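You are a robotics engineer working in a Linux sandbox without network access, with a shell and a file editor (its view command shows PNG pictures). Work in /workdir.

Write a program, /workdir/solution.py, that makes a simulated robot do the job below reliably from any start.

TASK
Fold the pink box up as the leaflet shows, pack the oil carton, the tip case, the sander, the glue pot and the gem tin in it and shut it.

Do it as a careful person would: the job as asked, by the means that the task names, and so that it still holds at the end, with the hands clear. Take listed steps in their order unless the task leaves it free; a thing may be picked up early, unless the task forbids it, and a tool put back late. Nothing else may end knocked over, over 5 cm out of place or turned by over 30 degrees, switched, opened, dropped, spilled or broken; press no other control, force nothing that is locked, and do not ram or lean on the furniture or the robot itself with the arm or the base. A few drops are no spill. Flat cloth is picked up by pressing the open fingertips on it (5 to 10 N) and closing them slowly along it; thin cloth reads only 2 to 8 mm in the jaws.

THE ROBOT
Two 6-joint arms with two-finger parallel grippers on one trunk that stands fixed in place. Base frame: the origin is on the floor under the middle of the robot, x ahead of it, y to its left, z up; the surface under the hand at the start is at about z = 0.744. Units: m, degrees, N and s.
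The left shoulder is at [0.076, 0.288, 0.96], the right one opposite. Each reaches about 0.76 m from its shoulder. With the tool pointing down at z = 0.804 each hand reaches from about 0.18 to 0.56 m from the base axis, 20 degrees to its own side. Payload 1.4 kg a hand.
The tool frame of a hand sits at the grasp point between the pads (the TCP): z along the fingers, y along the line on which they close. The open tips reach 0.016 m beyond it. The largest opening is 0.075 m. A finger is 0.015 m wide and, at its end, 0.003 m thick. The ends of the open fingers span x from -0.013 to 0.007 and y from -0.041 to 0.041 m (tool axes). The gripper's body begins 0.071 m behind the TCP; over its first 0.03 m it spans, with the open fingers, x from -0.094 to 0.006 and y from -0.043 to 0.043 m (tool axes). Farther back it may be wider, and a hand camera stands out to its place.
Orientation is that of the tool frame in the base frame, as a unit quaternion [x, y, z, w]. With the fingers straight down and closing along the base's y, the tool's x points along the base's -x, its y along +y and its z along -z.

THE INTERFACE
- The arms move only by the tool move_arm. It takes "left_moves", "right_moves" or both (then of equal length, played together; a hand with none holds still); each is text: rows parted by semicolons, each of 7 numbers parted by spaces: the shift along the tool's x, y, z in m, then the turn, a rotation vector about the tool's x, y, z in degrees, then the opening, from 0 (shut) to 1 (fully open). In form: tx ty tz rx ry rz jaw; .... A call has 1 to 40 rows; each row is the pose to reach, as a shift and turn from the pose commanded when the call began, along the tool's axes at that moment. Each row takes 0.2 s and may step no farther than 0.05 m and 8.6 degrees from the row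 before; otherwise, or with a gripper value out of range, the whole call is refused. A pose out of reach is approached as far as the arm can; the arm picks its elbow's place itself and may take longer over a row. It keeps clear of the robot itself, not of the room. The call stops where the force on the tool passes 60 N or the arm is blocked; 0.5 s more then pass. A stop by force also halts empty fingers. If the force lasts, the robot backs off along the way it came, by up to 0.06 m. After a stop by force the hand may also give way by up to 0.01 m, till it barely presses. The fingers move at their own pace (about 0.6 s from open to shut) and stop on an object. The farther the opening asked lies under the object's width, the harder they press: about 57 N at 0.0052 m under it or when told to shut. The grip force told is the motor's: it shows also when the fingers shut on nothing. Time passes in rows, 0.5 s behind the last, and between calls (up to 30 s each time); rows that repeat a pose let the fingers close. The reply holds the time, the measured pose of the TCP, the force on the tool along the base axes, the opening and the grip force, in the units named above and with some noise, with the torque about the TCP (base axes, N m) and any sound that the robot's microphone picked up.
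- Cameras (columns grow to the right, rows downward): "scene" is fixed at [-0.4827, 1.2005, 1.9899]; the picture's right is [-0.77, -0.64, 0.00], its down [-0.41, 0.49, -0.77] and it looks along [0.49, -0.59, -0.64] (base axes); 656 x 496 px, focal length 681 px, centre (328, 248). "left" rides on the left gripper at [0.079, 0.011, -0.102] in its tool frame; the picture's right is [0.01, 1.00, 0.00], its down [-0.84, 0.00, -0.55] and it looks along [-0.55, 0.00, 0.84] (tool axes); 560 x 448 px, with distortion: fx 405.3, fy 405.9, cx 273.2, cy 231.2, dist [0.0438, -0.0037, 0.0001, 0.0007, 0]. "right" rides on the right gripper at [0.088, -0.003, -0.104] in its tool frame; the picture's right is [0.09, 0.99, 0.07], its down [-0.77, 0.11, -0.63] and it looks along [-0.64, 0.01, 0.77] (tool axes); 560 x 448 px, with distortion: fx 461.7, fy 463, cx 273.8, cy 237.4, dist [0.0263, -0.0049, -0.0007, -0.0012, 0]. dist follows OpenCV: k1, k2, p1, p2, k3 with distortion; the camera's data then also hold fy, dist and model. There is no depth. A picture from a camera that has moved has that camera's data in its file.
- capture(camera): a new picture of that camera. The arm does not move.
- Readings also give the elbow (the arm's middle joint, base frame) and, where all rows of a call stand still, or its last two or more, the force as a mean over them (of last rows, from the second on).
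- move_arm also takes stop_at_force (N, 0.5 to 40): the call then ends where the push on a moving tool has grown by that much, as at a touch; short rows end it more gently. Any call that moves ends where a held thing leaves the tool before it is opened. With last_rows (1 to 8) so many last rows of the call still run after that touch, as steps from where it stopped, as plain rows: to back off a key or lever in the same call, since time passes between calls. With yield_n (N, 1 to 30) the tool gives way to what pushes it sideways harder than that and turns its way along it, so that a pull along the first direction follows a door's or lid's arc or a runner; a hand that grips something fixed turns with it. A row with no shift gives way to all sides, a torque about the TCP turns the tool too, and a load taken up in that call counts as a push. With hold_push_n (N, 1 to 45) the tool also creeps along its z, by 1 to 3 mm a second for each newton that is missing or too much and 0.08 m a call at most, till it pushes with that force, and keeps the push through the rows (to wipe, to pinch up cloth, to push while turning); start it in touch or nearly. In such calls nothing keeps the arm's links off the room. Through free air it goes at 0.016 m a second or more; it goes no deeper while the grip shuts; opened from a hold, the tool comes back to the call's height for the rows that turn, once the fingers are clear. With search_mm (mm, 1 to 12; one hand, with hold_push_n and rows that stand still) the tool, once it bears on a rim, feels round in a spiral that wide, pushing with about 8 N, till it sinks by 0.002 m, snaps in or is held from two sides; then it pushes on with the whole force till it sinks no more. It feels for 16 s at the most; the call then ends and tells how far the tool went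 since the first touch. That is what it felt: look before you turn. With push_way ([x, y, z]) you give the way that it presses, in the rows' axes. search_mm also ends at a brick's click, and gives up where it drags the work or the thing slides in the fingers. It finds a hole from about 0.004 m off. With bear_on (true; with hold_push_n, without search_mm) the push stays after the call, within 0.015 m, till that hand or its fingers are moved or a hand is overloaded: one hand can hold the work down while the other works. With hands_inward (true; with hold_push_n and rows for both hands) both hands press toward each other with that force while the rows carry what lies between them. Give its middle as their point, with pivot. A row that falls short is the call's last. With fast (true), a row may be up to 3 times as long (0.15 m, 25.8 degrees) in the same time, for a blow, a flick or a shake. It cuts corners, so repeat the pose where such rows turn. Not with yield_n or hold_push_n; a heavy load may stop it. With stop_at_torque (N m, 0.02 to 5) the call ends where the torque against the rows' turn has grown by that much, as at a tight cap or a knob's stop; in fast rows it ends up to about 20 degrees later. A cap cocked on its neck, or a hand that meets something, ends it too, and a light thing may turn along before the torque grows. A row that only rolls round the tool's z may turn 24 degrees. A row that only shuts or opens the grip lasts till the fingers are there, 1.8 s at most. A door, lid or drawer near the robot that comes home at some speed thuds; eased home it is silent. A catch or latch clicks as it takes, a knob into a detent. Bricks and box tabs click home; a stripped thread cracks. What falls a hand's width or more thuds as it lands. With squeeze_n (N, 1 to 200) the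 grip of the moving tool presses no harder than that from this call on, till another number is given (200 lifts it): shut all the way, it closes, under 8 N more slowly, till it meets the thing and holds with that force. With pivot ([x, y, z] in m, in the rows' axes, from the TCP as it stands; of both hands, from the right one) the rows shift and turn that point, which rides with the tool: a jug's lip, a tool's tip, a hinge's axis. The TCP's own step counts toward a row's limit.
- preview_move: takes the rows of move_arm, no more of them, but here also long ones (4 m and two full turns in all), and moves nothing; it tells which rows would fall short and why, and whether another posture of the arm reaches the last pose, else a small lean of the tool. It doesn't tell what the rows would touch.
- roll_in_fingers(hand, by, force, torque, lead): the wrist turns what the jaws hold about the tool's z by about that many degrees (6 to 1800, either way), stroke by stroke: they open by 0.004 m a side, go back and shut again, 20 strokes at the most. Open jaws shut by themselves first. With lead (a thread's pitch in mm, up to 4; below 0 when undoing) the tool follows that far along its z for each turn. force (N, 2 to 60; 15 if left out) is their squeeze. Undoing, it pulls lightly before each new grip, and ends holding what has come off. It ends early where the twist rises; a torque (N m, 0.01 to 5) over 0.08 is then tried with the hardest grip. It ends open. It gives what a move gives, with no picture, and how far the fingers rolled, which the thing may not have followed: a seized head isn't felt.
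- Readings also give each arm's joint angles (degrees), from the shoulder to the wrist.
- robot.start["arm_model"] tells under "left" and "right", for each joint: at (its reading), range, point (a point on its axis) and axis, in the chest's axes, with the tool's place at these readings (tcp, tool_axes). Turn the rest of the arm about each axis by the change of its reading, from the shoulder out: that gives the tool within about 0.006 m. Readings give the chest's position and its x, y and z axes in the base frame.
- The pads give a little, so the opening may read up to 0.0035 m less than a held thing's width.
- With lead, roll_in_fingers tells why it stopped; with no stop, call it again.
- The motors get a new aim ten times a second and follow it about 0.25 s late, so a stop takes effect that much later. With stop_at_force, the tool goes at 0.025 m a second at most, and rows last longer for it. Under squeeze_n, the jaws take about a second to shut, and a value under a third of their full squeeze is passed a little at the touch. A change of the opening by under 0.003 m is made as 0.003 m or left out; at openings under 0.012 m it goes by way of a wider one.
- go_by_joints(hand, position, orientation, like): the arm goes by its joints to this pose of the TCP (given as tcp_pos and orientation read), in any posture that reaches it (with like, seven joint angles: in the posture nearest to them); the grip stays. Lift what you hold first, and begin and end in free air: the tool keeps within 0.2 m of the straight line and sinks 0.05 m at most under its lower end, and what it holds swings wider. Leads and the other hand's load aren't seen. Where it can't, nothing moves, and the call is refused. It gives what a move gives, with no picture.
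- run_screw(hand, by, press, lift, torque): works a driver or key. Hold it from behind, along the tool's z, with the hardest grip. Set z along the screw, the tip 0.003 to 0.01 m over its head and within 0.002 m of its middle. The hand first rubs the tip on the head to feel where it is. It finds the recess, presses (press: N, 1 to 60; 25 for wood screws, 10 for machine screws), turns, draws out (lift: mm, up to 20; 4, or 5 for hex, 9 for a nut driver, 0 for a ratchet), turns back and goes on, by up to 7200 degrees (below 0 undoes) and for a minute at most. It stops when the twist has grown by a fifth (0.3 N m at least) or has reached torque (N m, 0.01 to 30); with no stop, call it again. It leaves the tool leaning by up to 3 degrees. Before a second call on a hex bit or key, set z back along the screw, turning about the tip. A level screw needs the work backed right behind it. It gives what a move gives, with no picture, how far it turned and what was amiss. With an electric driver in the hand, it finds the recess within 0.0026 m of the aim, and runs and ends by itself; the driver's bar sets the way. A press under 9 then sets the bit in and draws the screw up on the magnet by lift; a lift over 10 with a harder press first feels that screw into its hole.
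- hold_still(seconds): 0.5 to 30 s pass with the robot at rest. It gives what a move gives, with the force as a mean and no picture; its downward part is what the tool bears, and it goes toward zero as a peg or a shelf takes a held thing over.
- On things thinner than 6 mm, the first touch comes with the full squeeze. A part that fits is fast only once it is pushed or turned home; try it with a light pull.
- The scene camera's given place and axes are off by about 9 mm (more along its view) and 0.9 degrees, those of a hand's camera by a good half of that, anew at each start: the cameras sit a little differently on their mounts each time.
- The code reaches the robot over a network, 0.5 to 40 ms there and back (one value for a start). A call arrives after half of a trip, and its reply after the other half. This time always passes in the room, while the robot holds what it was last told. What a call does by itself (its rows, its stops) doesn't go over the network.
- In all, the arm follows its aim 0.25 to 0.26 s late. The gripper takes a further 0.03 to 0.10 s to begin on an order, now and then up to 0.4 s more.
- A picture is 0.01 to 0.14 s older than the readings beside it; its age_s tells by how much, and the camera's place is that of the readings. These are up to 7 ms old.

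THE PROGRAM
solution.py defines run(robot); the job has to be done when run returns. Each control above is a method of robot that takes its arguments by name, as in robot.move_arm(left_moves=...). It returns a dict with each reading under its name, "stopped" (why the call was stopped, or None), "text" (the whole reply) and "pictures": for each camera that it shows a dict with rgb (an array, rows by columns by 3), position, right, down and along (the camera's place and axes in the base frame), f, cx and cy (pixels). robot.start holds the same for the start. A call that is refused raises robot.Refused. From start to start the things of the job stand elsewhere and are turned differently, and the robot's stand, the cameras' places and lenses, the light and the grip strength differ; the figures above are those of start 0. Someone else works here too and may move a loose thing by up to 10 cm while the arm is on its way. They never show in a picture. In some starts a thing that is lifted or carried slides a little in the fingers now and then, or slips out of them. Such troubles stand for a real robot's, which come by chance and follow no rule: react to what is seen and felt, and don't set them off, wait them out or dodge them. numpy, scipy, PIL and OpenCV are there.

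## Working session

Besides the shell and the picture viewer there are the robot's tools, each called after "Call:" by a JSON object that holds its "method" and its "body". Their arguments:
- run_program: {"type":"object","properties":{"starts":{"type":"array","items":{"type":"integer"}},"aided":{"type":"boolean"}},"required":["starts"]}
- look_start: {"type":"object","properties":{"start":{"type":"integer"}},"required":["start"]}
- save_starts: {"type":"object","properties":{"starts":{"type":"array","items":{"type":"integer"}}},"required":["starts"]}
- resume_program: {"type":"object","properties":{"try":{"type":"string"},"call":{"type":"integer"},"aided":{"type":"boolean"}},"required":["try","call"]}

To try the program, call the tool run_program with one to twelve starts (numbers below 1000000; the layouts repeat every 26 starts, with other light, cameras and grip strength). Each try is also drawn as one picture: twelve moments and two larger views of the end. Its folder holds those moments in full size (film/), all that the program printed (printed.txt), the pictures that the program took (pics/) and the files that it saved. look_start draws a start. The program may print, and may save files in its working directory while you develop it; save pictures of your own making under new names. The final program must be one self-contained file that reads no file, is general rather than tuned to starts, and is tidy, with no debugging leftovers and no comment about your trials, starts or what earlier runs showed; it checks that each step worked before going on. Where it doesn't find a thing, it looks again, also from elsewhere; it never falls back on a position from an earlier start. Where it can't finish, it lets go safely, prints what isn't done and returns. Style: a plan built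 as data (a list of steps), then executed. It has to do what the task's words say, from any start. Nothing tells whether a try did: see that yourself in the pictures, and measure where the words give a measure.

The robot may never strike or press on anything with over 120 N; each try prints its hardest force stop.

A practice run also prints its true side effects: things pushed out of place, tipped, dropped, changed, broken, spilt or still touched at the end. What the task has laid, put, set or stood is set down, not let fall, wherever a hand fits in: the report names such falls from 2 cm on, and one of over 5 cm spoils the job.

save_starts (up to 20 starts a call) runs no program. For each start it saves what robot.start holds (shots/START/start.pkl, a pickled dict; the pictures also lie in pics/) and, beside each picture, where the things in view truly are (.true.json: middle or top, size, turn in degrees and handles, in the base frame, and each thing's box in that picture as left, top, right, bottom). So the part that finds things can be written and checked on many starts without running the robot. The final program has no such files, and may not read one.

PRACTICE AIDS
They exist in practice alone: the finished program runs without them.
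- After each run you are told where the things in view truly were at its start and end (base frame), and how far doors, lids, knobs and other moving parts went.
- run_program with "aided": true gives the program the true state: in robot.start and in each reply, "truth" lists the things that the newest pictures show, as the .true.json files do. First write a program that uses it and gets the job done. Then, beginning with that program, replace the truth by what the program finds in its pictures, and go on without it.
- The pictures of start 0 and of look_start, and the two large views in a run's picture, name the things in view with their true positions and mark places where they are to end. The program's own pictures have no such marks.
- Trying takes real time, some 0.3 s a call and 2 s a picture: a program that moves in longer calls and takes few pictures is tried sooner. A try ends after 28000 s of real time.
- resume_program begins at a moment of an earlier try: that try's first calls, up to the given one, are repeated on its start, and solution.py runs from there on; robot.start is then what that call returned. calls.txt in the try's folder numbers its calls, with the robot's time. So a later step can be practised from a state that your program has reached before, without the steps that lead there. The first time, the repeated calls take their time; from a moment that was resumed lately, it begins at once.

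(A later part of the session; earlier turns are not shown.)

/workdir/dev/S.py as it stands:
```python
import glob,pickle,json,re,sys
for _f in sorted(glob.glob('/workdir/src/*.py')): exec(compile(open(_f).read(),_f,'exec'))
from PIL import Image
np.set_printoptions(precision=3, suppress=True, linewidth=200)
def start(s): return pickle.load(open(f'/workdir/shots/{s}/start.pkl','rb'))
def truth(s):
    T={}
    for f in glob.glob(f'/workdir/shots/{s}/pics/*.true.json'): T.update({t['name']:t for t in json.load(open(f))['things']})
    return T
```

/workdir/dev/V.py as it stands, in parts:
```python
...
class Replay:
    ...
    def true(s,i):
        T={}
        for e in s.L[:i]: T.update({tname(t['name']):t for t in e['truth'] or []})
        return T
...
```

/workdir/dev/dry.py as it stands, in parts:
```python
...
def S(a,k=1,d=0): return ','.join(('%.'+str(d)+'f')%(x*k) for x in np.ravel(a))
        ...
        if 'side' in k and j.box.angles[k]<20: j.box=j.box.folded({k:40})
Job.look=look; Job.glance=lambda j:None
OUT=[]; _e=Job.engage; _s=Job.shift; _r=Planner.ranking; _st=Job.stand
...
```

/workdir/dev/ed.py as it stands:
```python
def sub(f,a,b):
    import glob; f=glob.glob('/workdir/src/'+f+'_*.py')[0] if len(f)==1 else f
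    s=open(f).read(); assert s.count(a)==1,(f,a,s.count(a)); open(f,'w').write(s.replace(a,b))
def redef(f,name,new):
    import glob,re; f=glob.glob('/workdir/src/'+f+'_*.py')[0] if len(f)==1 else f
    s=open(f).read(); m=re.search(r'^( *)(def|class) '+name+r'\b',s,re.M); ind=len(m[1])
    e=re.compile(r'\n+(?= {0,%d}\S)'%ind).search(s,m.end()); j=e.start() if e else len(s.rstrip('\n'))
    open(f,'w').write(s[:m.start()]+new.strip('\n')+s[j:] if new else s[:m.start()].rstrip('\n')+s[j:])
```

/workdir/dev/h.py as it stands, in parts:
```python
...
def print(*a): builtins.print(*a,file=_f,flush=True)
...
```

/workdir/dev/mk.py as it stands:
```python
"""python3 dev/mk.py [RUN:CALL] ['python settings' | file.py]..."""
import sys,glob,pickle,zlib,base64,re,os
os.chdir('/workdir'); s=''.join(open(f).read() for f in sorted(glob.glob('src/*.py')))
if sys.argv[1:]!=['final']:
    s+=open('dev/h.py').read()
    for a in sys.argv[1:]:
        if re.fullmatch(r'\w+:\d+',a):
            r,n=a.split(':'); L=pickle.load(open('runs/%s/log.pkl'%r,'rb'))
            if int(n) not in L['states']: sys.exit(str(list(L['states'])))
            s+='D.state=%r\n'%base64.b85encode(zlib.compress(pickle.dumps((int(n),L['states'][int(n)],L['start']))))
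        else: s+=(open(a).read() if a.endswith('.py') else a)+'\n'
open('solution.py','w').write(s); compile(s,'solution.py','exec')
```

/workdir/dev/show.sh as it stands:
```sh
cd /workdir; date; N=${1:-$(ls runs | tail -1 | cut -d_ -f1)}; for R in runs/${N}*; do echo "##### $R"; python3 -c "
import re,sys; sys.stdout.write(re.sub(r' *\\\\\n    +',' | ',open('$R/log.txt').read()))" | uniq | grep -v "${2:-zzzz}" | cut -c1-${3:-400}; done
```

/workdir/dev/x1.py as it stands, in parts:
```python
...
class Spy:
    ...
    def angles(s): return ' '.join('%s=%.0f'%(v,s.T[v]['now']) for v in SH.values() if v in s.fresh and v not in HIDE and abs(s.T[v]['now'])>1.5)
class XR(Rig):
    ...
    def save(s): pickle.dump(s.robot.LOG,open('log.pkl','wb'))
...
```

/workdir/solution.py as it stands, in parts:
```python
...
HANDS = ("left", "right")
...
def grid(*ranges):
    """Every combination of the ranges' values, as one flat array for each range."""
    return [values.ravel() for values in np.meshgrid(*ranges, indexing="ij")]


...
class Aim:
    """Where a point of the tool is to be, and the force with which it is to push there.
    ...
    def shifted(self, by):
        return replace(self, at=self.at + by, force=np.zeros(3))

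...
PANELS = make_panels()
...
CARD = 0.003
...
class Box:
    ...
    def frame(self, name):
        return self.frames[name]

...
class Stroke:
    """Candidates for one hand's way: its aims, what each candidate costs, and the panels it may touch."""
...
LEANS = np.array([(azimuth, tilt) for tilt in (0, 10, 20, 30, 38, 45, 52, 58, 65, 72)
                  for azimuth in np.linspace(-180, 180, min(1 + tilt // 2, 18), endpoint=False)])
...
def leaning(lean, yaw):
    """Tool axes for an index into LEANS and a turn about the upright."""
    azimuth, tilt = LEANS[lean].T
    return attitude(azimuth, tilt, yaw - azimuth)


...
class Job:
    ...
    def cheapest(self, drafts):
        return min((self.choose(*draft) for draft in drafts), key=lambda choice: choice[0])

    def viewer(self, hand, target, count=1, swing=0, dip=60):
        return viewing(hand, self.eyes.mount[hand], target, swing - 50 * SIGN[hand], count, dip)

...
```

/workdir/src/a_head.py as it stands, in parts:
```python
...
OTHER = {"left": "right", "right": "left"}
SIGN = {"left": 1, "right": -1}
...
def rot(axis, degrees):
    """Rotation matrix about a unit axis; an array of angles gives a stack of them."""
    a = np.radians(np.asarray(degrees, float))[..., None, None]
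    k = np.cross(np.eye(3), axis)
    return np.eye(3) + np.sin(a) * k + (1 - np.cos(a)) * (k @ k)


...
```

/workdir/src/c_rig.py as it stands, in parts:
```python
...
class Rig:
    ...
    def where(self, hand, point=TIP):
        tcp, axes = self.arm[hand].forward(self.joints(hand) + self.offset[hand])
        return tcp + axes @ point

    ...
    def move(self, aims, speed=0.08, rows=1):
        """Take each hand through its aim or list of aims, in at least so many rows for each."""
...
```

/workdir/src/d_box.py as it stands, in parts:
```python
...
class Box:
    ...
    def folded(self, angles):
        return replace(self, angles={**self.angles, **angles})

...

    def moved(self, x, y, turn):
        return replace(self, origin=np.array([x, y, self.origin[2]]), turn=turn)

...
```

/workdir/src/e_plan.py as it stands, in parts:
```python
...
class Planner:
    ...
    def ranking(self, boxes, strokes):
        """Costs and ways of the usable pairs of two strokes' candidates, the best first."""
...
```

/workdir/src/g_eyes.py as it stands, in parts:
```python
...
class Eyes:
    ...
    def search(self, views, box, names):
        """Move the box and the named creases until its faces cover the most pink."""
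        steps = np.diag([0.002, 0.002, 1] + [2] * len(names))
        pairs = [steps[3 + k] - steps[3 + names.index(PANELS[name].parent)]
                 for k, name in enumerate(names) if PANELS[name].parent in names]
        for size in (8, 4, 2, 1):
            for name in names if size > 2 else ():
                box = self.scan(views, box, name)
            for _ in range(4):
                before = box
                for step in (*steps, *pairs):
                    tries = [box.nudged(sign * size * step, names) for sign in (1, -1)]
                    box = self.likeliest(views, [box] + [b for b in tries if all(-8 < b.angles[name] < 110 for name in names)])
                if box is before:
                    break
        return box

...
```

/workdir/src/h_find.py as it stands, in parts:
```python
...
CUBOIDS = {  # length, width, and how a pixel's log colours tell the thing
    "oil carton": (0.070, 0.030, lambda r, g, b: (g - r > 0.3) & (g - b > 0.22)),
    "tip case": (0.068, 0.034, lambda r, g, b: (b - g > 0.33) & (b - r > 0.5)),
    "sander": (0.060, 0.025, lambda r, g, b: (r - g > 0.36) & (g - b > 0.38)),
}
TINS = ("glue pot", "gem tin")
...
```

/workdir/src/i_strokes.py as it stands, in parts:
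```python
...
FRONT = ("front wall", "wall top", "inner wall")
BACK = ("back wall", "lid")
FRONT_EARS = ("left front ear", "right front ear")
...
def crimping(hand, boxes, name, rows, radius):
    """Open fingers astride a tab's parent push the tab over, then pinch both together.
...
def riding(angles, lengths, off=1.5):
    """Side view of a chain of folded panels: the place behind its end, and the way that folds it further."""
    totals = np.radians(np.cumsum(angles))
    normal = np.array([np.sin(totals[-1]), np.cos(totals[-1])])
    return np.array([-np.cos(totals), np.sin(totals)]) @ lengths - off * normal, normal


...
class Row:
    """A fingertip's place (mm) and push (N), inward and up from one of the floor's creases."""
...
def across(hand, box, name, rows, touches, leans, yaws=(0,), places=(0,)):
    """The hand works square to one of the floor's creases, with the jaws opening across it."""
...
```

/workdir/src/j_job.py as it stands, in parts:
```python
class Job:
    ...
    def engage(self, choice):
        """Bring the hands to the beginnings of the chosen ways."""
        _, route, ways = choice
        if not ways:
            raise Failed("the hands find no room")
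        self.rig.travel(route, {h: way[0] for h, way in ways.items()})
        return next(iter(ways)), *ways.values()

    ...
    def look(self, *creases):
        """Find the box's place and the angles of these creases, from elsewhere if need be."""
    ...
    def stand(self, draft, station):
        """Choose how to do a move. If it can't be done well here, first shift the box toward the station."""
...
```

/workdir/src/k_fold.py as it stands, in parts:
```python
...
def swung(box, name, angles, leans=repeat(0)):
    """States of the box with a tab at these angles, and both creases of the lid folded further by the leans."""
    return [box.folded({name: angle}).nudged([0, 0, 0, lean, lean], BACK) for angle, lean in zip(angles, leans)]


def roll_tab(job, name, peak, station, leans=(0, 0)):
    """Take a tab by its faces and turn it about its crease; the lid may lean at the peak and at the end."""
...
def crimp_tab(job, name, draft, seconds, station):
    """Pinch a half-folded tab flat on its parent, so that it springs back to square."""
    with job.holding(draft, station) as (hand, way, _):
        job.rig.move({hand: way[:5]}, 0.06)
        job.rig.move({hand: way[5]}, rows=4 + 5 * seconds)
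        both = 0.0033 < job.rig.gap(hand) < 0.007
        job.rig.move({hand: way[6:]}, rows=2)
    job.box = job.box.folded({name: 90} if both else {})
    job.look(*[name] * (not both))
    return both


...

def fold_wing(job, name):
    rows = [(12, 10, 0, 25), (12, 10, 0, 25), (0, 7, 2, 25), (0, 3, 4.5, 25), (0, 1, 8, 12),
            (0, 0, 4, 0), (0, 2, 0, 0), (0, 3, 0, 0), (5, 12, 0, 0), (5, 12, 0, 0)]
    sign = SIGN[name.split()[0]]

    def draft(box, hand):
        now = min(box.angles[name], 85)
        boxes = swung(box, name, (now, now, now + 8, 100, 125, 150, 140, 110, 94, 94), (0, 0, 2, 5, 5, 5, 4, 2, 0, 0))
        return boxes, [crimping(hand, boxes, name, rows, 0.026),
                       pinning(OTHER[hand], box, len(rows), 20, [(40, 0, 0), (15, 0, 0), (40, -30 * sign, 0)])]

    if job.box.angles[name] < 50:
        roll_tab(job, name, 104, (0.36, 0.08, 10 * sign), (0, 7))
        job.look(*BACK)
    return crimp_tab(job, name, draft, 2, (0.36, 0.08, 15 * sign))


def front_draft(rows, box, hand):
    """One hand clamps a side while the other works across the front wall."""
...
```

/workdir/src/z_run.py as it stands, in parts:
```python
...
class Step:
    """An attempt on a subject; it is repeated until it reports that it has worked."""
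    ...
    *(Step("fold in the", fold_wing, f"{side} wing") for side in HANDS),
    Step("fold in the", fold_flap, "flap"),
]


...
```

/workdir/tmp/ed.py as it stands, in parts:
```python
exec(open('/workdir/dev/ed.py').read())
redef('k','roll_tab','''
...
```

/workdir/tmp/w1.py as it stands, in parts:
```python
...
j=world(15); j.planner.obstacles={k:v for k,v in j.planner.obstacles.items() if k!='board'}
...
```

```bash
cd /workdir && cat > src/m_shut.py <<'E'


def on_lid(opening, along, above=0, push=(0, 0)):
    """The inner fingertip on the lid, at a distance from its crease; the outer one hangs before the flap."""
    back, down = rot(Z, -opening)[:2, 0], -rot(Z, -opening)[:2, 1]
    return Row((153.2, 48.3) - along * back - (above + 1.5) * down, 17, 45, push @ np.array([back, down]), 1)


def shut_draft(box, hand):
    """One hand swings the lid over and then backs the box up. The other stops the box from sliding,
    then takes the lid over, tucks the flap in and presses the lid home."""
    def swing(angles, push=0, off=4):
        place, normal = riding(angles, [48.3, 25], off)
        return Row(place, 42, 0, push * normal)

    def stop(place, push=0):
        return Row(place, 42, 0, (push, 0))

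    wall, lid, flap = (box.angles[name] for name in (*BACK, "flap"))
    moments = [  # back wall, lid and flap; the hand behind; the hand in front
        ((wall, lid, flap), swing((wall, lid), off=45), stop((-45, 75))),
        ((wall, lid, flap), swing((wall, lid), off=15), stop((-15, 25))),
        ((wall, lid, flap), swing((wall, lid)), stop((-4, 25))),
        ((65, 47, flap), swing((65, 47), 2.5), stop((-4, 25), 1)),
        ((80, 52, flap), swing((80, 52), 4), stop((-4, 25), 1.5)),
        ((90, 58, flap), swing((90, 58), 6), stop((-4, 25), 1.5)),
        ((90, 70, flap), swing((90, 70), 8), stop((-4, 25))),
        ((90, 70, flap), swing((90, 70), 8), stop((-40, 60))),
        ((90, 70, flap), swing((90, 70), 8), on_lid(22, 150, 45)),
        ((90, 68, flap), swing((90, 70), 8), on_lid(22, 130, 20)),
        ((90, 68, flap), swing((90, 70), 8), on_lid(22, 130)),
        ((88, 68, flap), stop((-15, 70)), on_lid(22, 130, 0, (0, 1))),
        ((88, 68, flap), stop((-15, 25)), on_lid(22, 130, 0, (0, 1))),
        ((88, 68, flap), stop((-5, 25)), on_lid(22, 121, 0, (1, 1))),
        ((88, 68, 90), stop((-5, 25), 4), on_lid(22, 108, 0, (5.5, 1))),
        ((88, 68, 110), stop((-5, 25), 7), on_lid(22, 99, 0, (8.5, 2))),
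        ((89, 80, 103), stop((-5, 25), 7), on_lid(11, 100, 0, (9, 3))),
        ((89, 80, 95), stop((-5, 25)), on_lid(11, 124, 0, (0, 1))),
        ((90, 90, 90), stop((-5, 25), 2), on_lid(0, 124, 0, (0, 14))),
        ((90, 90, 90), stop((-15, 25)), on_lid(0, 124, 10)),
        ((90, 90, 90), stop((-45, 75)), on_lid(0, 124, 60)),
    ]
    states, behind, before = zip(*moments)
    return [box.folded(dict(zip((*BACK, "flap"), state))) for state in states], [
        across(hand, box, "front wall", before, (*FRONT, *FRONT_EARS, "lid", "flap"), range(-30, 31, 10)),
        across(OTHER[hand], box, "back wall", behind, (*BACK, "left back ear", "right back ear"), range(-60, 61, 15), (-20, 0, 20))]


def shut_lid(job, _):
    hand, before, behind = job.engage(job.stand(shut_draft, (0.38, 0.1, 60)))
    job.rig.move({hand: before, OTHER[hand]: behind}, 0.06, 4)
    job.box = job.box.folded(dict.fromkeys((*BACK, "flap"), 90))
    job.look(*BACK)
    return job.box.angles["back wall"] + job.box.angles["lid"] > 176
E
python3 - <<'E'
exec(open('/workdir/dev/ed.py').read())
sub('z','''fold_flap, "flap"),
''','''fold_flap, "flap"),
    Step("shut the", shut_lid, "lid"),
''')
E
cat > tmp/w9.py <<'E'
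__name__='x'; exec(open('/workdir/tmp/w1.py').read()); __name__='__main__'
base=base.folded({'left wing':92,'right wing':92,'flap':65})
def c(d): c=next(j.planner.ranking(*d),(9,))[0]; return '-' if c>6 else '%.1f'%c
for x in (.32,.38,.44):
  for y in (0.02,.12,.22): print(x,y,*['%d:%s/%s'%(t,c(shut_draft(base.moved(x,y,t),'left')),c(shut_draft(base.moved(x,y,t),'right'))) for t in (-80,-60,-30,0,20,40,60,80)])
E
time python3 tmp/w9.py
```

```text
0.32 0.02 -80:0.1/- -60:2.1/- -30:-/- 0:-/- 20:-/- 40:-/- 60:-/2.1 80:-/0.1
0.32 0.12 -80:0.3/- -60:3.7/- -30:-/- 0:-/- 20:-/- 40:-/- 60:-/0.4 80:-/0.1
0.32 0.22 -80:0.3/- -60:2.2/- -30:-/- 0:-/- 20:-/- 40:-/- 60:-/0.4 80:-/0.1
0.38 0.02 -80:0.1/- -60:0.1/- -30:4.2/- 0:-/- 20:-/- 40:-/0.6 60:-/0.1 80:-/0.1
0.38 0.12 -80:0.1/- -60:0.3/- -30:4.2/- 0:-/- 20:-/- 40:-/0.7 60:-/0.1 80:-/0.1
0.38 0.22 -80:0.1/- -60:0.3/- -30:-/- 0:-/- 20:-/- 40:-/1.3 60:-/0.3 80:-/0.2
0.44 0.02 -80:0.1/- -60:0.1/- -30:4.6/- 0:-/- 20:-/- 40:-/3.1 60:-/0.2 80:-/0.1
0.44 0.12 -80:0.1/- -60:0.2/- -30:5.0/- 0:-/- 20:-/- 40:-/4.6 60:-/0.3 80:-/0.1
0.44 0.22 -80:0.1/- -60:0.2/- -30:5.0/- 0:-/- 20:-/- 40:-/5.1 60:-/- 80:-/0.5
real	0m13.987s
user	0m13.042s
sys	0m0.744s
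```

```bash
cd /workdir && python3 dev/mk.py 078_start15:676 'D.verbose=("shut_draft",);D.snap=("scene","hand");D.tries=1'
```

```text
(no output)
```

Call:
{"method": "resume_program", "body": {"try": "078_start15", "call": 676, "aided": true}}

```text
start 15: the program ran to its end; ended at 921 s after 94 calls; force stops 0; side effects: none; picture: runs/079_start15/film.png
truly, at the start (base frame, m): pink box middle [0.407, 0.054, 0.741], turned -92.0 degrees; oil carton middle [0.534, -0.373, 0.757], turned 80.0 degrees; pink box inside top [0.409, 0.054, 0.742], turned -92.0 degrees; tip case middle [0.472, -0.321, 0.756], turned 96.0 degrees; sander middle [0.426, -0.288, 0.757], turned 80.0 degrees; glue pot middle [0.368, -0.253, 0.757], turned 171.0 degrees; gem tin middle [0.367, -0.18, 0.758], turned -13.0 degrees; pink box wall top middle [0.279, 0.059, 0.741], turned to -0.0 degrees (shut 90.0, open 0.0); pink box inner wall middle [0.252, 0.06, 0.741], turned to 0.0 degrees (shut 90.0, open 0.0); pink box front wall middle [0.307, 0.058, 0.741], turned to -0.0 degrees (shut 90.0, open 0.0); pink box right front ear middle [0.301, -0.063, 0.741], turned to -0.0 degrees (shut 90.0, open 0.0); kit goods board middle [0.444, -0.285, 0.744], turned -131.0 degrees; pink box right side middle [0.403, -0.066, 0.741], turned to 0.0 degrees (shut 90.0, open 0.0); pink box left front ear middle [0.309, 0.178, 0.741], turned to -0.0 degrees (shut 90.0, open 0.0); pink box left side middle [0.412, 0.175, 0.741], turned to 0.0 degrees (shut 90.0, open 0.0); pink box back wall middle [0.508, 0.051, 0.741], turned to -0.0 degrees (shut 90.0, open 0.0)
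truly, at the end (base frame, m): pink box middle [0.367, 0.077, 0.741], turned -30.0 degrees; oil carton middle [0.534, -0.373, 0.757], turned 80.0 degrees; tip case middle [0.472, -0.321, 0.756], turned 96.0 degrees; sander middle [0.426, -0.288, 0.757], turned 80.0 degrees; glue pot middle [0.368, -0.253, 0.757], turned 171.0 degrees; gem tin middle [0.367, -0.18, 0.758], turned -13.0 degrees; pink box lid flap middle [0.336, 0.022, 0.8], turned to 91.9 degrees (shut 90.0, open 0.0); pink box wall top middle [0.331, 0.013, 0.789], turned to 79.9 degrees (shut 90.0, open 0.0); pink box lid middle [0.372, 0.086, 0.804], turned to 81.2 degrees (shut 90.0, open 0.0); pink box inner wall middle [0.333, 0.017, 0.766], turned to 99.2 degrees (shut 90.0, open 0.0); pink box front wall middle [0.329, 0.01, 0.765], turned to 89.5 degrees (shut 90.0, open 0.0); pink box left lid wing middle [0.289, 0.125, 0.787], turned to 92.5 degrees (shut 90.0, open 0.0); pink box left back ear middle [0.343, 0.175, 0.765], turned to 89.4 degrees (shut 90.0, open 0.0); pink box right lid wing middle [0.448, 0.034, 0.787], turned to 90.3 degrees (shut 90.0, open 0.0); pink box back wall middle [0.406, 0.145, 0.765], turned to 86.2 degrees (shut 90.0, open 0.0); pink box left side middle [0.283, 0.125, 0.765], turned to 90.3 degrees (shut 90.0, open 0.0)
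truly, parts that move: pink box wall top turns from 90 (shut) to 0 (open) degrees: -0 at the start, -0 to 79.9 on the way, 79.9 at the end; pink box inner wall turns from 90 (shut) to 0 (open) degrees: 0 at the start, 0 to 99.3 on the way, 99.2 at the end; pink box front wall turns from 90 (shut) to 0 (open) degrees: -0 at the start, -0 to 89.5 on the way, 89.5 at the end; pink box right front ear turns from 90 (shut) to 0 (open) degrees: -0 at the start, -0 to -0 on the way, -0 at the end; pink box right side turns from 90 (shut) to 0 (open) degrees: 0 at the start, 0 to 91.3 on the way, 91.3 at the end; pink box left front ear turns from 90 (shut) to 0 (open) degrees: -0 at the start, -0 to 89.6 on the way, 89.6 at the end; pink box left side turns from 90 (shut) to 0 (open) degrees: 0 at the start, 0 to 90.3 on the way, 90.3 at the end; pink box back wall turns from 90 (shut) to 0 (open) degrees: -0 at the start, -0 to 90.5 on the way, 86.2 at the end
```

```bash
cd /workdir && bash dev/show.sh
```

```text
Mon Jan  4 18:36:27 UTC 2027
##### runs/079_start15
== lid #676 t857 cpu0
 > shut_draft #676
  shift to 380,100 60
  look v3 0.87 (378,99,60) d -6,-3,0,0.2 LS=90/90 RS=90/91 LFE=90/90 RFE=90/? LBE=90/90 RBE=90/? FW=90/90 WT=90/80 IW=90/99 BW=44/? LID=43/43 LW=94/94 RW=90/91 FL=66/65
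  .stand right -,-,-,0.2,0.1,2.4,-,0.2,0.1,-,0.2 rej1 5s
    695 r -121,-0,75 e-2,1,-2 g0.0 l 157,0,57 e1,-0,-1 g0.0 LS=90 RS=91 LBE=90 RBE=90 FW=90 WT=80 IW=99 BW=44 LID=43 LW=94 RW=91 FL=65
    698 r -91,-0,25 e-2,-0,-1 g0.0 l 127,-0,58 e-0,2,-0 g0.0 
    701 r -80,-0,25 e-1,1,-1 g0.0 l 117,-0,58 e0,2,-1 g0.0 
    704 r -80,-0,25 e-1,0,-1 g0.0 l 91,-0,68 e-5,2,-1 g0.0 BW=67 LID=47
    707 r -80,-0,25 e0,-0,-1 g0.0 l 71,-0,69 e-5,4,-3 g0.0 BW=82 LID=54
    710 r -80,-0,25 e0,0,-1 g0.0 l 58,-0,65 e-2,3,-5 g0.0 BW=90 LID=66
    713 r -80,-0,25 e-1,0,-3 g0.0 l 55,-0,61 e-1,3,-6 g0.0 LID=81
    716 r -116,0,60 e-1,1,0 g0.0 l 55,-0,61 e-1,3,-6 g0.0 
    719 r -66,0,141 e-1,0,-2 g44.8 l 55,-0,61 e-1,3,-6 g0.0 
    722 r -57,0,110 e-1,0,-2 g44.8 l 55,-0,61 e-1,3,-6 g0.0 
    725 r -65,0,92 e-1,1,-2 g44.8 l 55,-0,61 e-1,3,-6 g0.0 
    728 r -65,0,92 e-4,1,-5 g44.8 l 92,-0,70 e-0,0,-1 g0.0 BW=86 LID=76
    731 r -65,0,92 e-4,1,-5 g44.8 l 92,-0,25 e-0,1,-1 g0.0 
    734 r -56,0,88 e-2,0,-3 g44.8 l 82,-0,25 e0,1,-0 g0.0 
    737 r -44,0,84 e4,-1,-3 g45.1 l 82,-0,25 e-3,1,1 g0.0 FL=96
    740 r -36,-0,80 e3,-2,-9 g45.1 l 82,-0,25 e-8,3,1 g0.0 FL=122
    743 r -43,0,62 e12,-2,2 g45.1 l 82,-0,25 e-6,3,1 g0.0 LID=86
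    746 r -66,0,67 e6,-1,4 g45.4 l 82,-0,25 e-2,1,1 g0.0 LID=78 FL=111
    749 r -69,0,43 e-2,-0,2 g44.6 l 82,-0,25 e-8,3,4 g0.0 LID=90 FL=108
    752 r -69,0,53 e2,2,-0 g44.8 l 92,-0,25 e-0,1,-1 g0.0 FL=100
    755 r -69,0,103 e-2,0,0 g44.8 l 122,-0,75 e1,0,1 g0.0 LID=81 FL=92
  look v48 0.90 (362,74,60) d -5,-3,0,0.3 LBE=98/89 BW=88/86 LID=80/81 LW=99/92 FL=90/92
GAVE UP lid
    765 l 72,64,218 e0,2,0 g75.1 r -72,-11,210 e-1,0,1 g74.8 
    768 l 72,64,218 e0,2,0 g75.1 r -72,-11,210 e-1,0,1 g74.8 
== end #770 t921 cpu7
```

```bash
cd /workdir
cat > tmp/ed.py <<'E'
exec(open('/workdir/dev/ed.py').read())
redef('m','shut_draft','''
def tuck_draft(box, hand):
    """One hand swings the lid over and then backs the box up. The other stops the box from sliding,
    then takes the lid over and tucks the flap in."""
    def swing(angles, push=0, off=4):
        place, normal = riding(angles, [48.3, 25], off)
        return Row(place, 42, 0, push * normal)

    def stop(place, push=0):
        return Row(place, 42, 0, (push, 0))

    wall, lid, flap = (box.angles[name] for name in (*BACK, "flap"))
    over = swing((90, 64), 5.5)
    moments = [  # back wall, lid and flap; the hand behind; the hand in front
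        ((wall, lid, flap), swing((wall, lid), off=45), stop((-45, 75))),
        ((wall, lid, flap), swing((wall, lid), off=15), stop((-15, 25))),
        ((wall, lid, flap), swing((wall, lid)), stop((-4, 25))),
        ((65, 47, flap), swing((65, 47), 2), stop((-4, 25), 1)),
        ((80, 53, flap), swing((80, 53), 3.5), stop((-4, 25), 1.5)),
        ((90, 70, flap), over, stop((-4, 25), 1)),
        ((90, 70, flap), over, stop((-40, 60))),
        ((90, 70, flap), over, on_lid(23, 150, 45)),
        ((90, 70, flap), over, on_lid(23, 130, 20)),
        ((90, 70, flap), over, on_lid(23, 130)),
        ((86, 72, flap), stop((-15, 70)), on_lid(23, 130)),
        ((86, 72, flap), stop((-17, 36)), on_lid(23, 130)),
        ((86, 72, flap), stop((-7, 36)), on_lid(23, 119)),
        ((86, 72, 90), stop((-7, 36), 2.5), on_lid(23, 107, 0, (3.5, 0))),
        ((86, 72, 108), stop((-7, 36), 4), on_lid(22, 99, 0, (5, 0))),
        ((86, 82, 105), stop((-7, 36), 4), on_lid(12, 100, 0, (5, 1))),
        ((86, 82, 95), stop((-7, 36)), on_lid(12, 120)),
        ((86, 88, 92), stop((-17, 36)), on_lid(5, 122, 0, (0, 3))),
        ((86, 88, 92), stop((-45, 75)), on_lid(5, 130, 60)),
    ]
    states, behind, before = zip(*moments)
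    return [box.folded(dict(zip((*BACK, "flap"), state))) for state in states], [
        across(hand, box, "front wall", before, (*FRONT, *FRONT_EARS, "lid", "flap"), range(-30, 31, 10)),
        across(OTHER[hand], box, "back wall", behind, (*BACK, "left back ear", "right back ear"), range(-60, 61, 15), (-20, 0, 20))]
''')
redef('m','shut_lid','''
def shut_lid(job, name):
    if job.box.angles[name] < 70:
        hand, before, behind = job.engage(job.stand(tuck_draft, (0.38, 0.1, 60)))
        job.rig.move({hand: before, OTHER[hand]: behind}, 0.06, 4)
        job.box = job.box.folded({"back wall": 86, name: 88, "flap": 92})
        job.look(*BACK)
    if job.box.angles[name] >= 70:
        hand, way, _ = job.engage(job.cheapest(
            ([job.box] * 4, [pinning(h, job.box, 4, 15, [(250, 0, 0)], name), job.viewer(OTHER[h], job.box.origin, 4)])
            for h in HANDS))
        job.rig.move({hand: way + way[::-1]}, 0.06, 4)
        job.box = job.box.folded({"back wall": 88, name: 91})
        job.look(*BACK)
    return sum(job.box.angles[crease] for crease in BACK) > 177
''')
redef('i','pinning','''
def pinning(hand, box, count, weight, spots, panel="floor"):
    """Press down on a level panel with shut fingertips."""
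    spot, lean, yaw = grid(range(len(spots)), range(len(LEANS)), range(-180, 180, 30))
    aim = Aim(box.place(panel, np.array(spots) / 1000)[spot] + CARD / 2 * Z, leaning(lean, yaw), 0, -weight * Z)
    aims = [aim.shifted(0.07 * Z), aim.shifted(0.012 * Z), replace(aim, force=-3 * Z)] + [aim] * (count - 3)
    below = [name for name in PANELS if box.frame(name)[0][2, 2] > 0.96 or panel == "lid"]
    return Stroke(hand, aims, 0.3 * (LEANS[lean, 1] / 100) ** 2, tuple(below))
''')
E
python3 tmp/ed.py;  python3 dev/mk.py 078_start15:676 'D.verbose=("tuck_draft",);D.snap=("scene",);D.tries=1;D.brief=True'; sed -i 's/>2.5)/>1.5)/g' solution.py
```

```text
(no output)
```

Call:
{"method": "resume_program", "body": {"try": "078_start15", "call": 676, "aided": true}}

```text
start 15: the program ran to its end; ended at 929 s after 83 calls; force stops 0; side effects: none; picture: runs/080_start15/film.png
truly, at the start (base frame, m): pink box middle [0.407, 0.054, 0.741], turned -92.0 degrees; oil carton middle [0.534, -0.373, 0.757], turned 80.0 degrees; pink box inside top [0.409, 0.054, 0.742], turned -92.0 degrees; tip case middle [0.472, -0.321, 0.756], turned 96.0 degrees; sander middle [0.426, -0.288, 0.757], turned 80.0 degrees; glue pot middle [0.368, -0.253, 0.757], turned 171.0 degrees; gem tin middle [0.367, -0.18, 0.758], turned -13.0 degrees; pink box wall top middle [0.279, 0.059, 0.741], turned to -0.0 degrees (shut 90.0, open 0.0); pink box inner wall middle [0.252, 0.06, 0.741], turned to 0.0 degrees (shut 90.0, open 0.0); pink box front wall middle [0.307, 0.058, 0.741], turned to -0.0 degrees (shut 90.0, open 0.0); pink box right front ear middle [0.301, -0.063, 0.741], turned to -0.0 degrees (shut 90.0, open 0.0); kit goods board middle [0.444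, -0.285, 0.744], turned -131.0 degrees; pink box right side middle [0.403, -0.066, 0.741], turned to 0.0 degrees (shut 90.0, open 0.0); pink box left front ear middle [0.309, 0.178, 0.741], turned to -0.0 degrees (shut 90.0, open 0.0); pink box left side middle [0.412, 0.175, 0.741], turned to 0.0 degrees (shut 90.0, open 0.0); pink box back wall middle [0.508, 0.051, 0.741], turned to -0.0 degrees (shut 90.0, open 0.0)
truly, at the end (base frame, m): oil carton middle [0.534, -0.373, 0.757], turned 80.0 degrees; pink box inside top [0.363, 0.073, 0.742], turned -29.0 degrees; tip case middle [0.472, -0.321, 0.756], turned 96.0 degrees; sander middle [0.426, -0.288, 0.757], turned 80.0 degrees; glue pot middle [0.368, -0.253, 0.757], turned 171.0 degrees; gem tin middle [0.367, -0.18, 0.758], turned -13.0 degrees; pink box wall top middle [0.326, 0.008, 0.789], turned to 80.0 degrees (shut 90.0, open 0.0); pink box inner wall middle [0.328, 0.011, 0.766], turned to 99.1 degrees (shut 90.0, open 0.0); pink box front wall middle [0.324, 0.005, 0.765], turned to 89.5 degrees (shut 90.0, open 0.0); pink box lid flap middle [0.33, 0.015, 0.762], turned to 84.6 degrees (shut 90.0, open 0.0); pink box lid middle [0.366, 0.078, 0.785], turned to 95.1 degrees (shut 90.0, open 0.0); pink box left lid wing middle [0.285, 0.121, 0.767], turned to 93.0 degrees (shut 90.0, open 0.0); pink box left side middle [0.278, 0.119, 0.765], turned to 90.3 degrees (shut 90.0, open 0.0); pink box back wall middle [0.4, 0.139, 0.765], turned to 87.5 degrees (shut 90.0, open 0.0); pink box right lid wing middle [0.444, 0.031, 0.767], turned to 90.6 degrees (shut 90.0, open 0.0); pink box right side middle [0.446, 0.025, 0.765], turned to 91.3 degrees (shut 90.0, open 0.0)
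truly, parts that move: pink box wall top turns from 90 (shut) to 0 (open) degrees: -0 at the start, -0 to 80 on the way, 80 at the end; pink box inner wall turns from 90 (shut) to 0 (open) degrees: 0 at the start, 0 to 99.3 on the way, 99.1 at the end; pink box front wall turns from 90 (shut) to 0 (open) degrees: -0 at the start, -0 to 89.5 on the way, 89.5 at the end; pink box right front ear turns from 90 (shut) to 0 (open) degrees: -0 at the start, -0 to -0 on the way, -0 at the end; pink box right side turns from 90 (shut) to 0 (open) degrees: 0 at the start, 0 to 91.3 on the way, 91.3 at the end; pink box left front ear turns from 90 (shut) to 0 (open) degrees: -0 at the start, -0 to -0 on the way, -0 at the end; pink box left side turns from 90 (shut) to 0 (open) degrees: 0 at the start, 0 to 90.3 on the way, 90.3 at the end; pink box back wall turns from 90 (shut) to 0 (open) degrees: -0 at the start, -0 to 90.5 on the way, 87.5 at the end
```

```bash
cd /workdir && bash dev/show.sh; cat > dev/end.py <<'E'
"""python3 dev/end.py N [scale]: end views of all tries of run N -> tmp/b.png"""
import sys,glob,numpy as np
from PIL import Image
ims=[Image.open(f) for f in sorted(glob.glob('/workdir/runs/%s*/film.png'%sys.argv[1]))]; s=float(sys.argv[2]) if sys.argv[2:] else 1
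ims=[np.array(i.convert('RGB').crop((50,600,1245,1000)).resize((int(1195*s),int(400*s)),Image.LANCZOS)) for i in ims]; c=2 if len(ims)>3 else 1; ims+=[0*ims[0]]*(-len(ims)%c)
Image.fromarray(np.vstack([np.hstack(ims[i:i+c]) for i in range(0,len(ims),c)])).save('/workdir/tmp/b.png')
E
python3 dev/end.py 080
```

```text
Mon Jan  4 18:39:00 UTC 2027
##### runs/080_start15
== lid #676 t857 cpu0
 > tuck_draft #676
  shift to 380,100 60
  look v3 0.87 (377,99,60) d -6,-2,0,0.1 LS=90/90 RS=90/91 LFE=90/? RFE=90/? LBE=90/90 RBE=89/? FW=90/90 WT=90/80 IW=90/99 BW=44/? LID=43/43 LW=94/94 RW=90/91 FL=66/65
  .stand right -,-,-,0.2,0.1,2.4,-,0.2,0.1,-,0.2 rej1 5s
     -1,0,-2 LS=90 RS=91 LBE=90 RBE=90 FW=90 WT=80 IW=99 BW=44 LID=43 LW=94 RW=91 FL=65 | -2,1,-1 | -1,1,-2 | -1,1,-2 BW=65 LID=46 | -1,1,-2 BW=80 LID=55 | -1,1,-2 BW=90 LID=68 | -2,2,-1 | -1,-0,-2 | -1,1,-2 | -1,1,-2 | -1,1,-2 | -1,1,-2 | -0,1,1 BW=85 LID=73 | 4,0,1 FL=91 | 5,-0,0 LID=74 FL=110 | 8,-0,4 LID=80 FL=107 | 5,1,5 LID=78 FL=92 | 4,1,5 LID=85 | 1,1,1  \
  look v25 0.90 (362,78,60) d -5,-3,0,0.3 LBE=98/89 BW=89/87 LID=83/85 LW=102/93 FL=92/92
     -1,0,-1 | -1,1,-1 | -5,1,-7 BW=87 LID=89 FL=90 | -19,0,-24 LID=95 FL=85 | -19,0,-23 | -14,2,-19 | -0,-1,-0 | -1,-1,-0  \
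  look v36 0.80 (359,74,60) d -3,2,0,-0.7 LBE=100/89 RBE=86/? BW=113/88 LID=66/95 FL=87/85
== end #759 t929 cpu7
```

View /workdir/tmp/b.png

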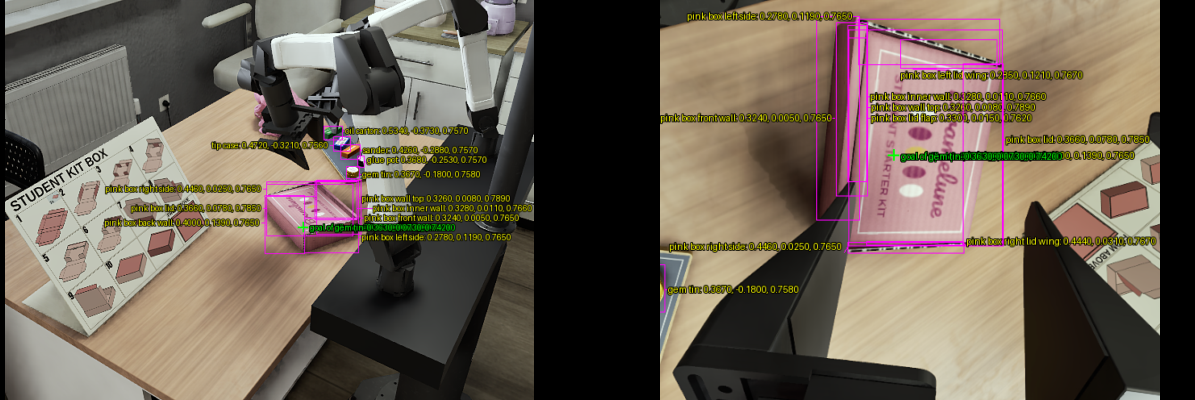

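```bash
cd /workdir
cat > tmp/ed.py <<'E'
exec(open('/workdir/dev/ed.py').read())
redef('m','shut_lid','''
def press_lid(job):
    """Ease the lid down till it is flush with the walls; the flap's friction keeps it there."""
    shut = job.box.folded(SHUT)
    hand, way, _ = job.engage(job.cheapest(
        ([shut] * 3, [pinning(h, shut, 3, 0, [(250, 0, 0)], "lid"), job.viewer(OTHER[h], shut.origin, 3)]) for h in HANDS))
    for push in range(1, 12):
        job.rig.move({hand: replace(way[2], force=-push * Z)}, 0.04, 2)
        if job.rig.where(hand)[2] < way[2].at[2] + 0.004:
            break
    job.rig.move({hand: way[0]})
    job.box = shut


def shut_lid(job, name):
    if job.box.angles[name] < 70:
        hand, before, behind = job.engage(job.stand(tuck_draft, (0.38, 0.1, 60)))
        job.rig.move({hand: before, OTHER[hand]: behind}, 0.06, 4)
        job.box = job.box.folded({**SHUT, name: 84})
        job.look(*BACK)
    if job.box.angles[name] >= 70:
        press_lid(job)
        job.look(*BACK)
    return sum(job.box.angles[crease] for crease in BACK) > 176
''')
sub('m','\n\ndef on_lid','\n\nSHUT = {"back wall": 88, "lid": 92, "flap": 88}\n\n\ndef on_lid')
sub('g','[b for b in tries if all(-8 < b.angles[name] < 110 for name in names)]','[b for b in tries if b.possible(names)]')
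sub('d','''    def moved(self''','''    def possible(self, names):
        return all(-8 < self.angles[name] < (93 if name in ("front wall", "back wall") else 110) for name in names)

    def moved(self''')
redef('k','fold_wing','''
def fold_wing(job, name):
    """The lid is floppy: the finger behind it leans it forward, so that it can't slip away from the other."""
    rows = [(12, 10, 0, 33), (12, 10, 0, 33), (-2, 8, 0, 33), (0, 0.1, 1, 33), (0, 0.1, 4, 28), (0, 1, 7, 14),
            (0, 0, 4, 0), (0, 2, 0, 0), (0, 3, 0, 0), (5, 12, 0, 0), (5, 12, 0, 0)]
    sign = SIGN[name.split()[0]]

    def draft(box, hand):
        now = min(box.angles[name], 85)
        boxes = swung(box, name, (now, now, now, now + 6, 100, 125, 150, 140, 110, 94, 94), (0, 0, 0, 13, 13, 10, 8, 5, 2, 0, 0))
        return boxes, [crimping(hand, boxes, name, rows, 0.028),
                       pinning(OTHER[hand], box, len(rows), 18, [(40, 0, 0), (15, 0, 0), (-10, 0, 0), (30, -30 * sign, 0)])]

    if job.box.angles[name] < 50:
        roll_tab(job, name, 104, (0.36, 0.08, 10 * sign), (0, 7))
        job.look(*BACK)
    return crimp_tab(job, name, draft, 4, (0.36, 0.08, 20 * sign))
''')
sub('k','''{hand: way[:5]}, 0.06)
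        job.rig.move({hand: way[5]}''','''{hand: way[:-5]}, 0.06)
        job.rig.move({hand: way[-5]}''')
sub('k','''job.rig.move({hand: way[6:]}, rows=2)''','''job.rig.move({hand: way[-4:]}, rows=2)''')
E
python3 tmp/ed.py; python3 dev/dry.py 15 19
```

```text
multiprocessing.pool.RemoteTraceback: 
"""
Traceback (most recent call last):
  File "/workdir/dev/dry.py", line 50, in dry
    try: step.attempt(j,step.subject)
         ~~~~~~~~~~~~^^^^^^^^^^^^^^^^
  File "/workdir/src/k_fold.py", line 87, in fold_side
    catch_side(job, name)
    ~~~~~~~~~~^^^^^^^^^^^
  File "/workdir/src/k_fold.py", line 59, in catch_side
    job.glance(name)
    ~~~~~~~~~~^^^^^^
TypeError: <lambda>() takes 1 positional argument but 2 were given
"""

The above exception was the direct cause of the following exception:

Traceback (most recent call last):
  File "/workdir/dev/dry.py", line 55, in <module>
    import multiprocessing as mp; mp.Pool(2).map(dry,list(map(int,sys.argv[1:])),1)
                                  ~~~~~~~~~~~~~~^^^^^^^^^^^^^^^^^^^^^^^^^^^^^^^^^^^
TypeError: <lambda>() takes 1 positional argument but 2 were given
```

```bash
cd /workdir && sed -i 's/Job.glance=lambda j:None/Job.glance=look/' dev/dry.py && cat > tmp/g1.py <<'E'
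exec(open('/workdir/dev/S.py').read())
rows={k:[] for k in (*CUBOIDS,*TINS)}; sizes={k:[] for k in rows}
for n in range(26):
    for k,t in truth(n).items():
        if k in sizes: sizes[k].append([*t['size'],t['tilt']])
    for c in ('right','left'):
        J=json.load(open(f'/workdir/shots/{n}/pics/000_{c}.true.json')); im=np.array(Image.open(f'/workdir/shots/{n}/pics/000_{c}.png').convert('RGB'))
        for t in J['things']:
            if t['name'] in rows:
                l,tp,r,b=t['box']; x,y=(l+r)//2,(tp+b)//2; h=max(r-l,b-tp)//2+6
                if x-h>0 and y-h>0 and x+h<560 and y+h<448: rows[t['name']].append(cv2.resize(im[y-h:y+h,x-h:x+h],(110,110),interpolation=cv2.INTER_CUBIC))
for k,v in sizes.items(): print(k,len(rows[k]),np.min(v,0),np.max(v,0))
Image.fromarray(np.vstack([np.hstack((v+[0*v[0]]*12)[:12]) for v in rows.values()])).save('/workdir/tmp/b.png')
E
python3 tmp/g1.py; python3 dev/dry.py 15 19
```

```text
15 |LS l0.0 l0.0 |RS r0.2 r0.0 |RFE r0.0 r0.0 |RBE r0.0 r0.2 |LFE l0.0 l0.3 |LBE l0.0 l0.0 |FW l0.7 l0.4 |BW [44,10,-20 l0.0] r1.8 r0.1 |LW [42,8,10 l0.2] l0.2 [36,8,20 r0.1] l0.6 |RW [36,8,-10 r0.1] r0.3 [36,20,-20 l0.2] r0.7 |F r0.8 |L [38,10,60 r0.4] r0.1 r0.0 n134 cpu47 t567
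19 |LS [32,26,-10 l0.0] l0.0 l0.0 |RS r0.1 r0.1 |RFE [38,22,-30 l0.0] r0.8 [46,18,-40 r0.1] l0.8 |RBE r0.1 [38,20,0 l0.0] l0.4 |LFE l0.9 [44,20,-10 l0.0] l0.2 |LBE l0.1 l0.1 |FW l0.4 [52,8,10 l0.1] l0.7 |BW [38,30,-20 l0.1] r1.3 r0.1 |LW [48,8,10 l0.3] l0.2 [34,24,40 l0.3] l0.5 |RW [36,20,0 r0.3] r0.2 [42,20,-40 l0.3] r0.7 |F r1.1 |L l0.8 l0.0 n184 cpu62 t666Traceback (most recent call last):
  File "/workdir/tmp/g1.py", line 10, in <module>
    l,tp,r,b=t['box']; x,y=(l+r)//2,(tp+b)//2; h=max(r-l,b-tp)//2+6
             ~^^^^^^^
KeyError: 'box'
```

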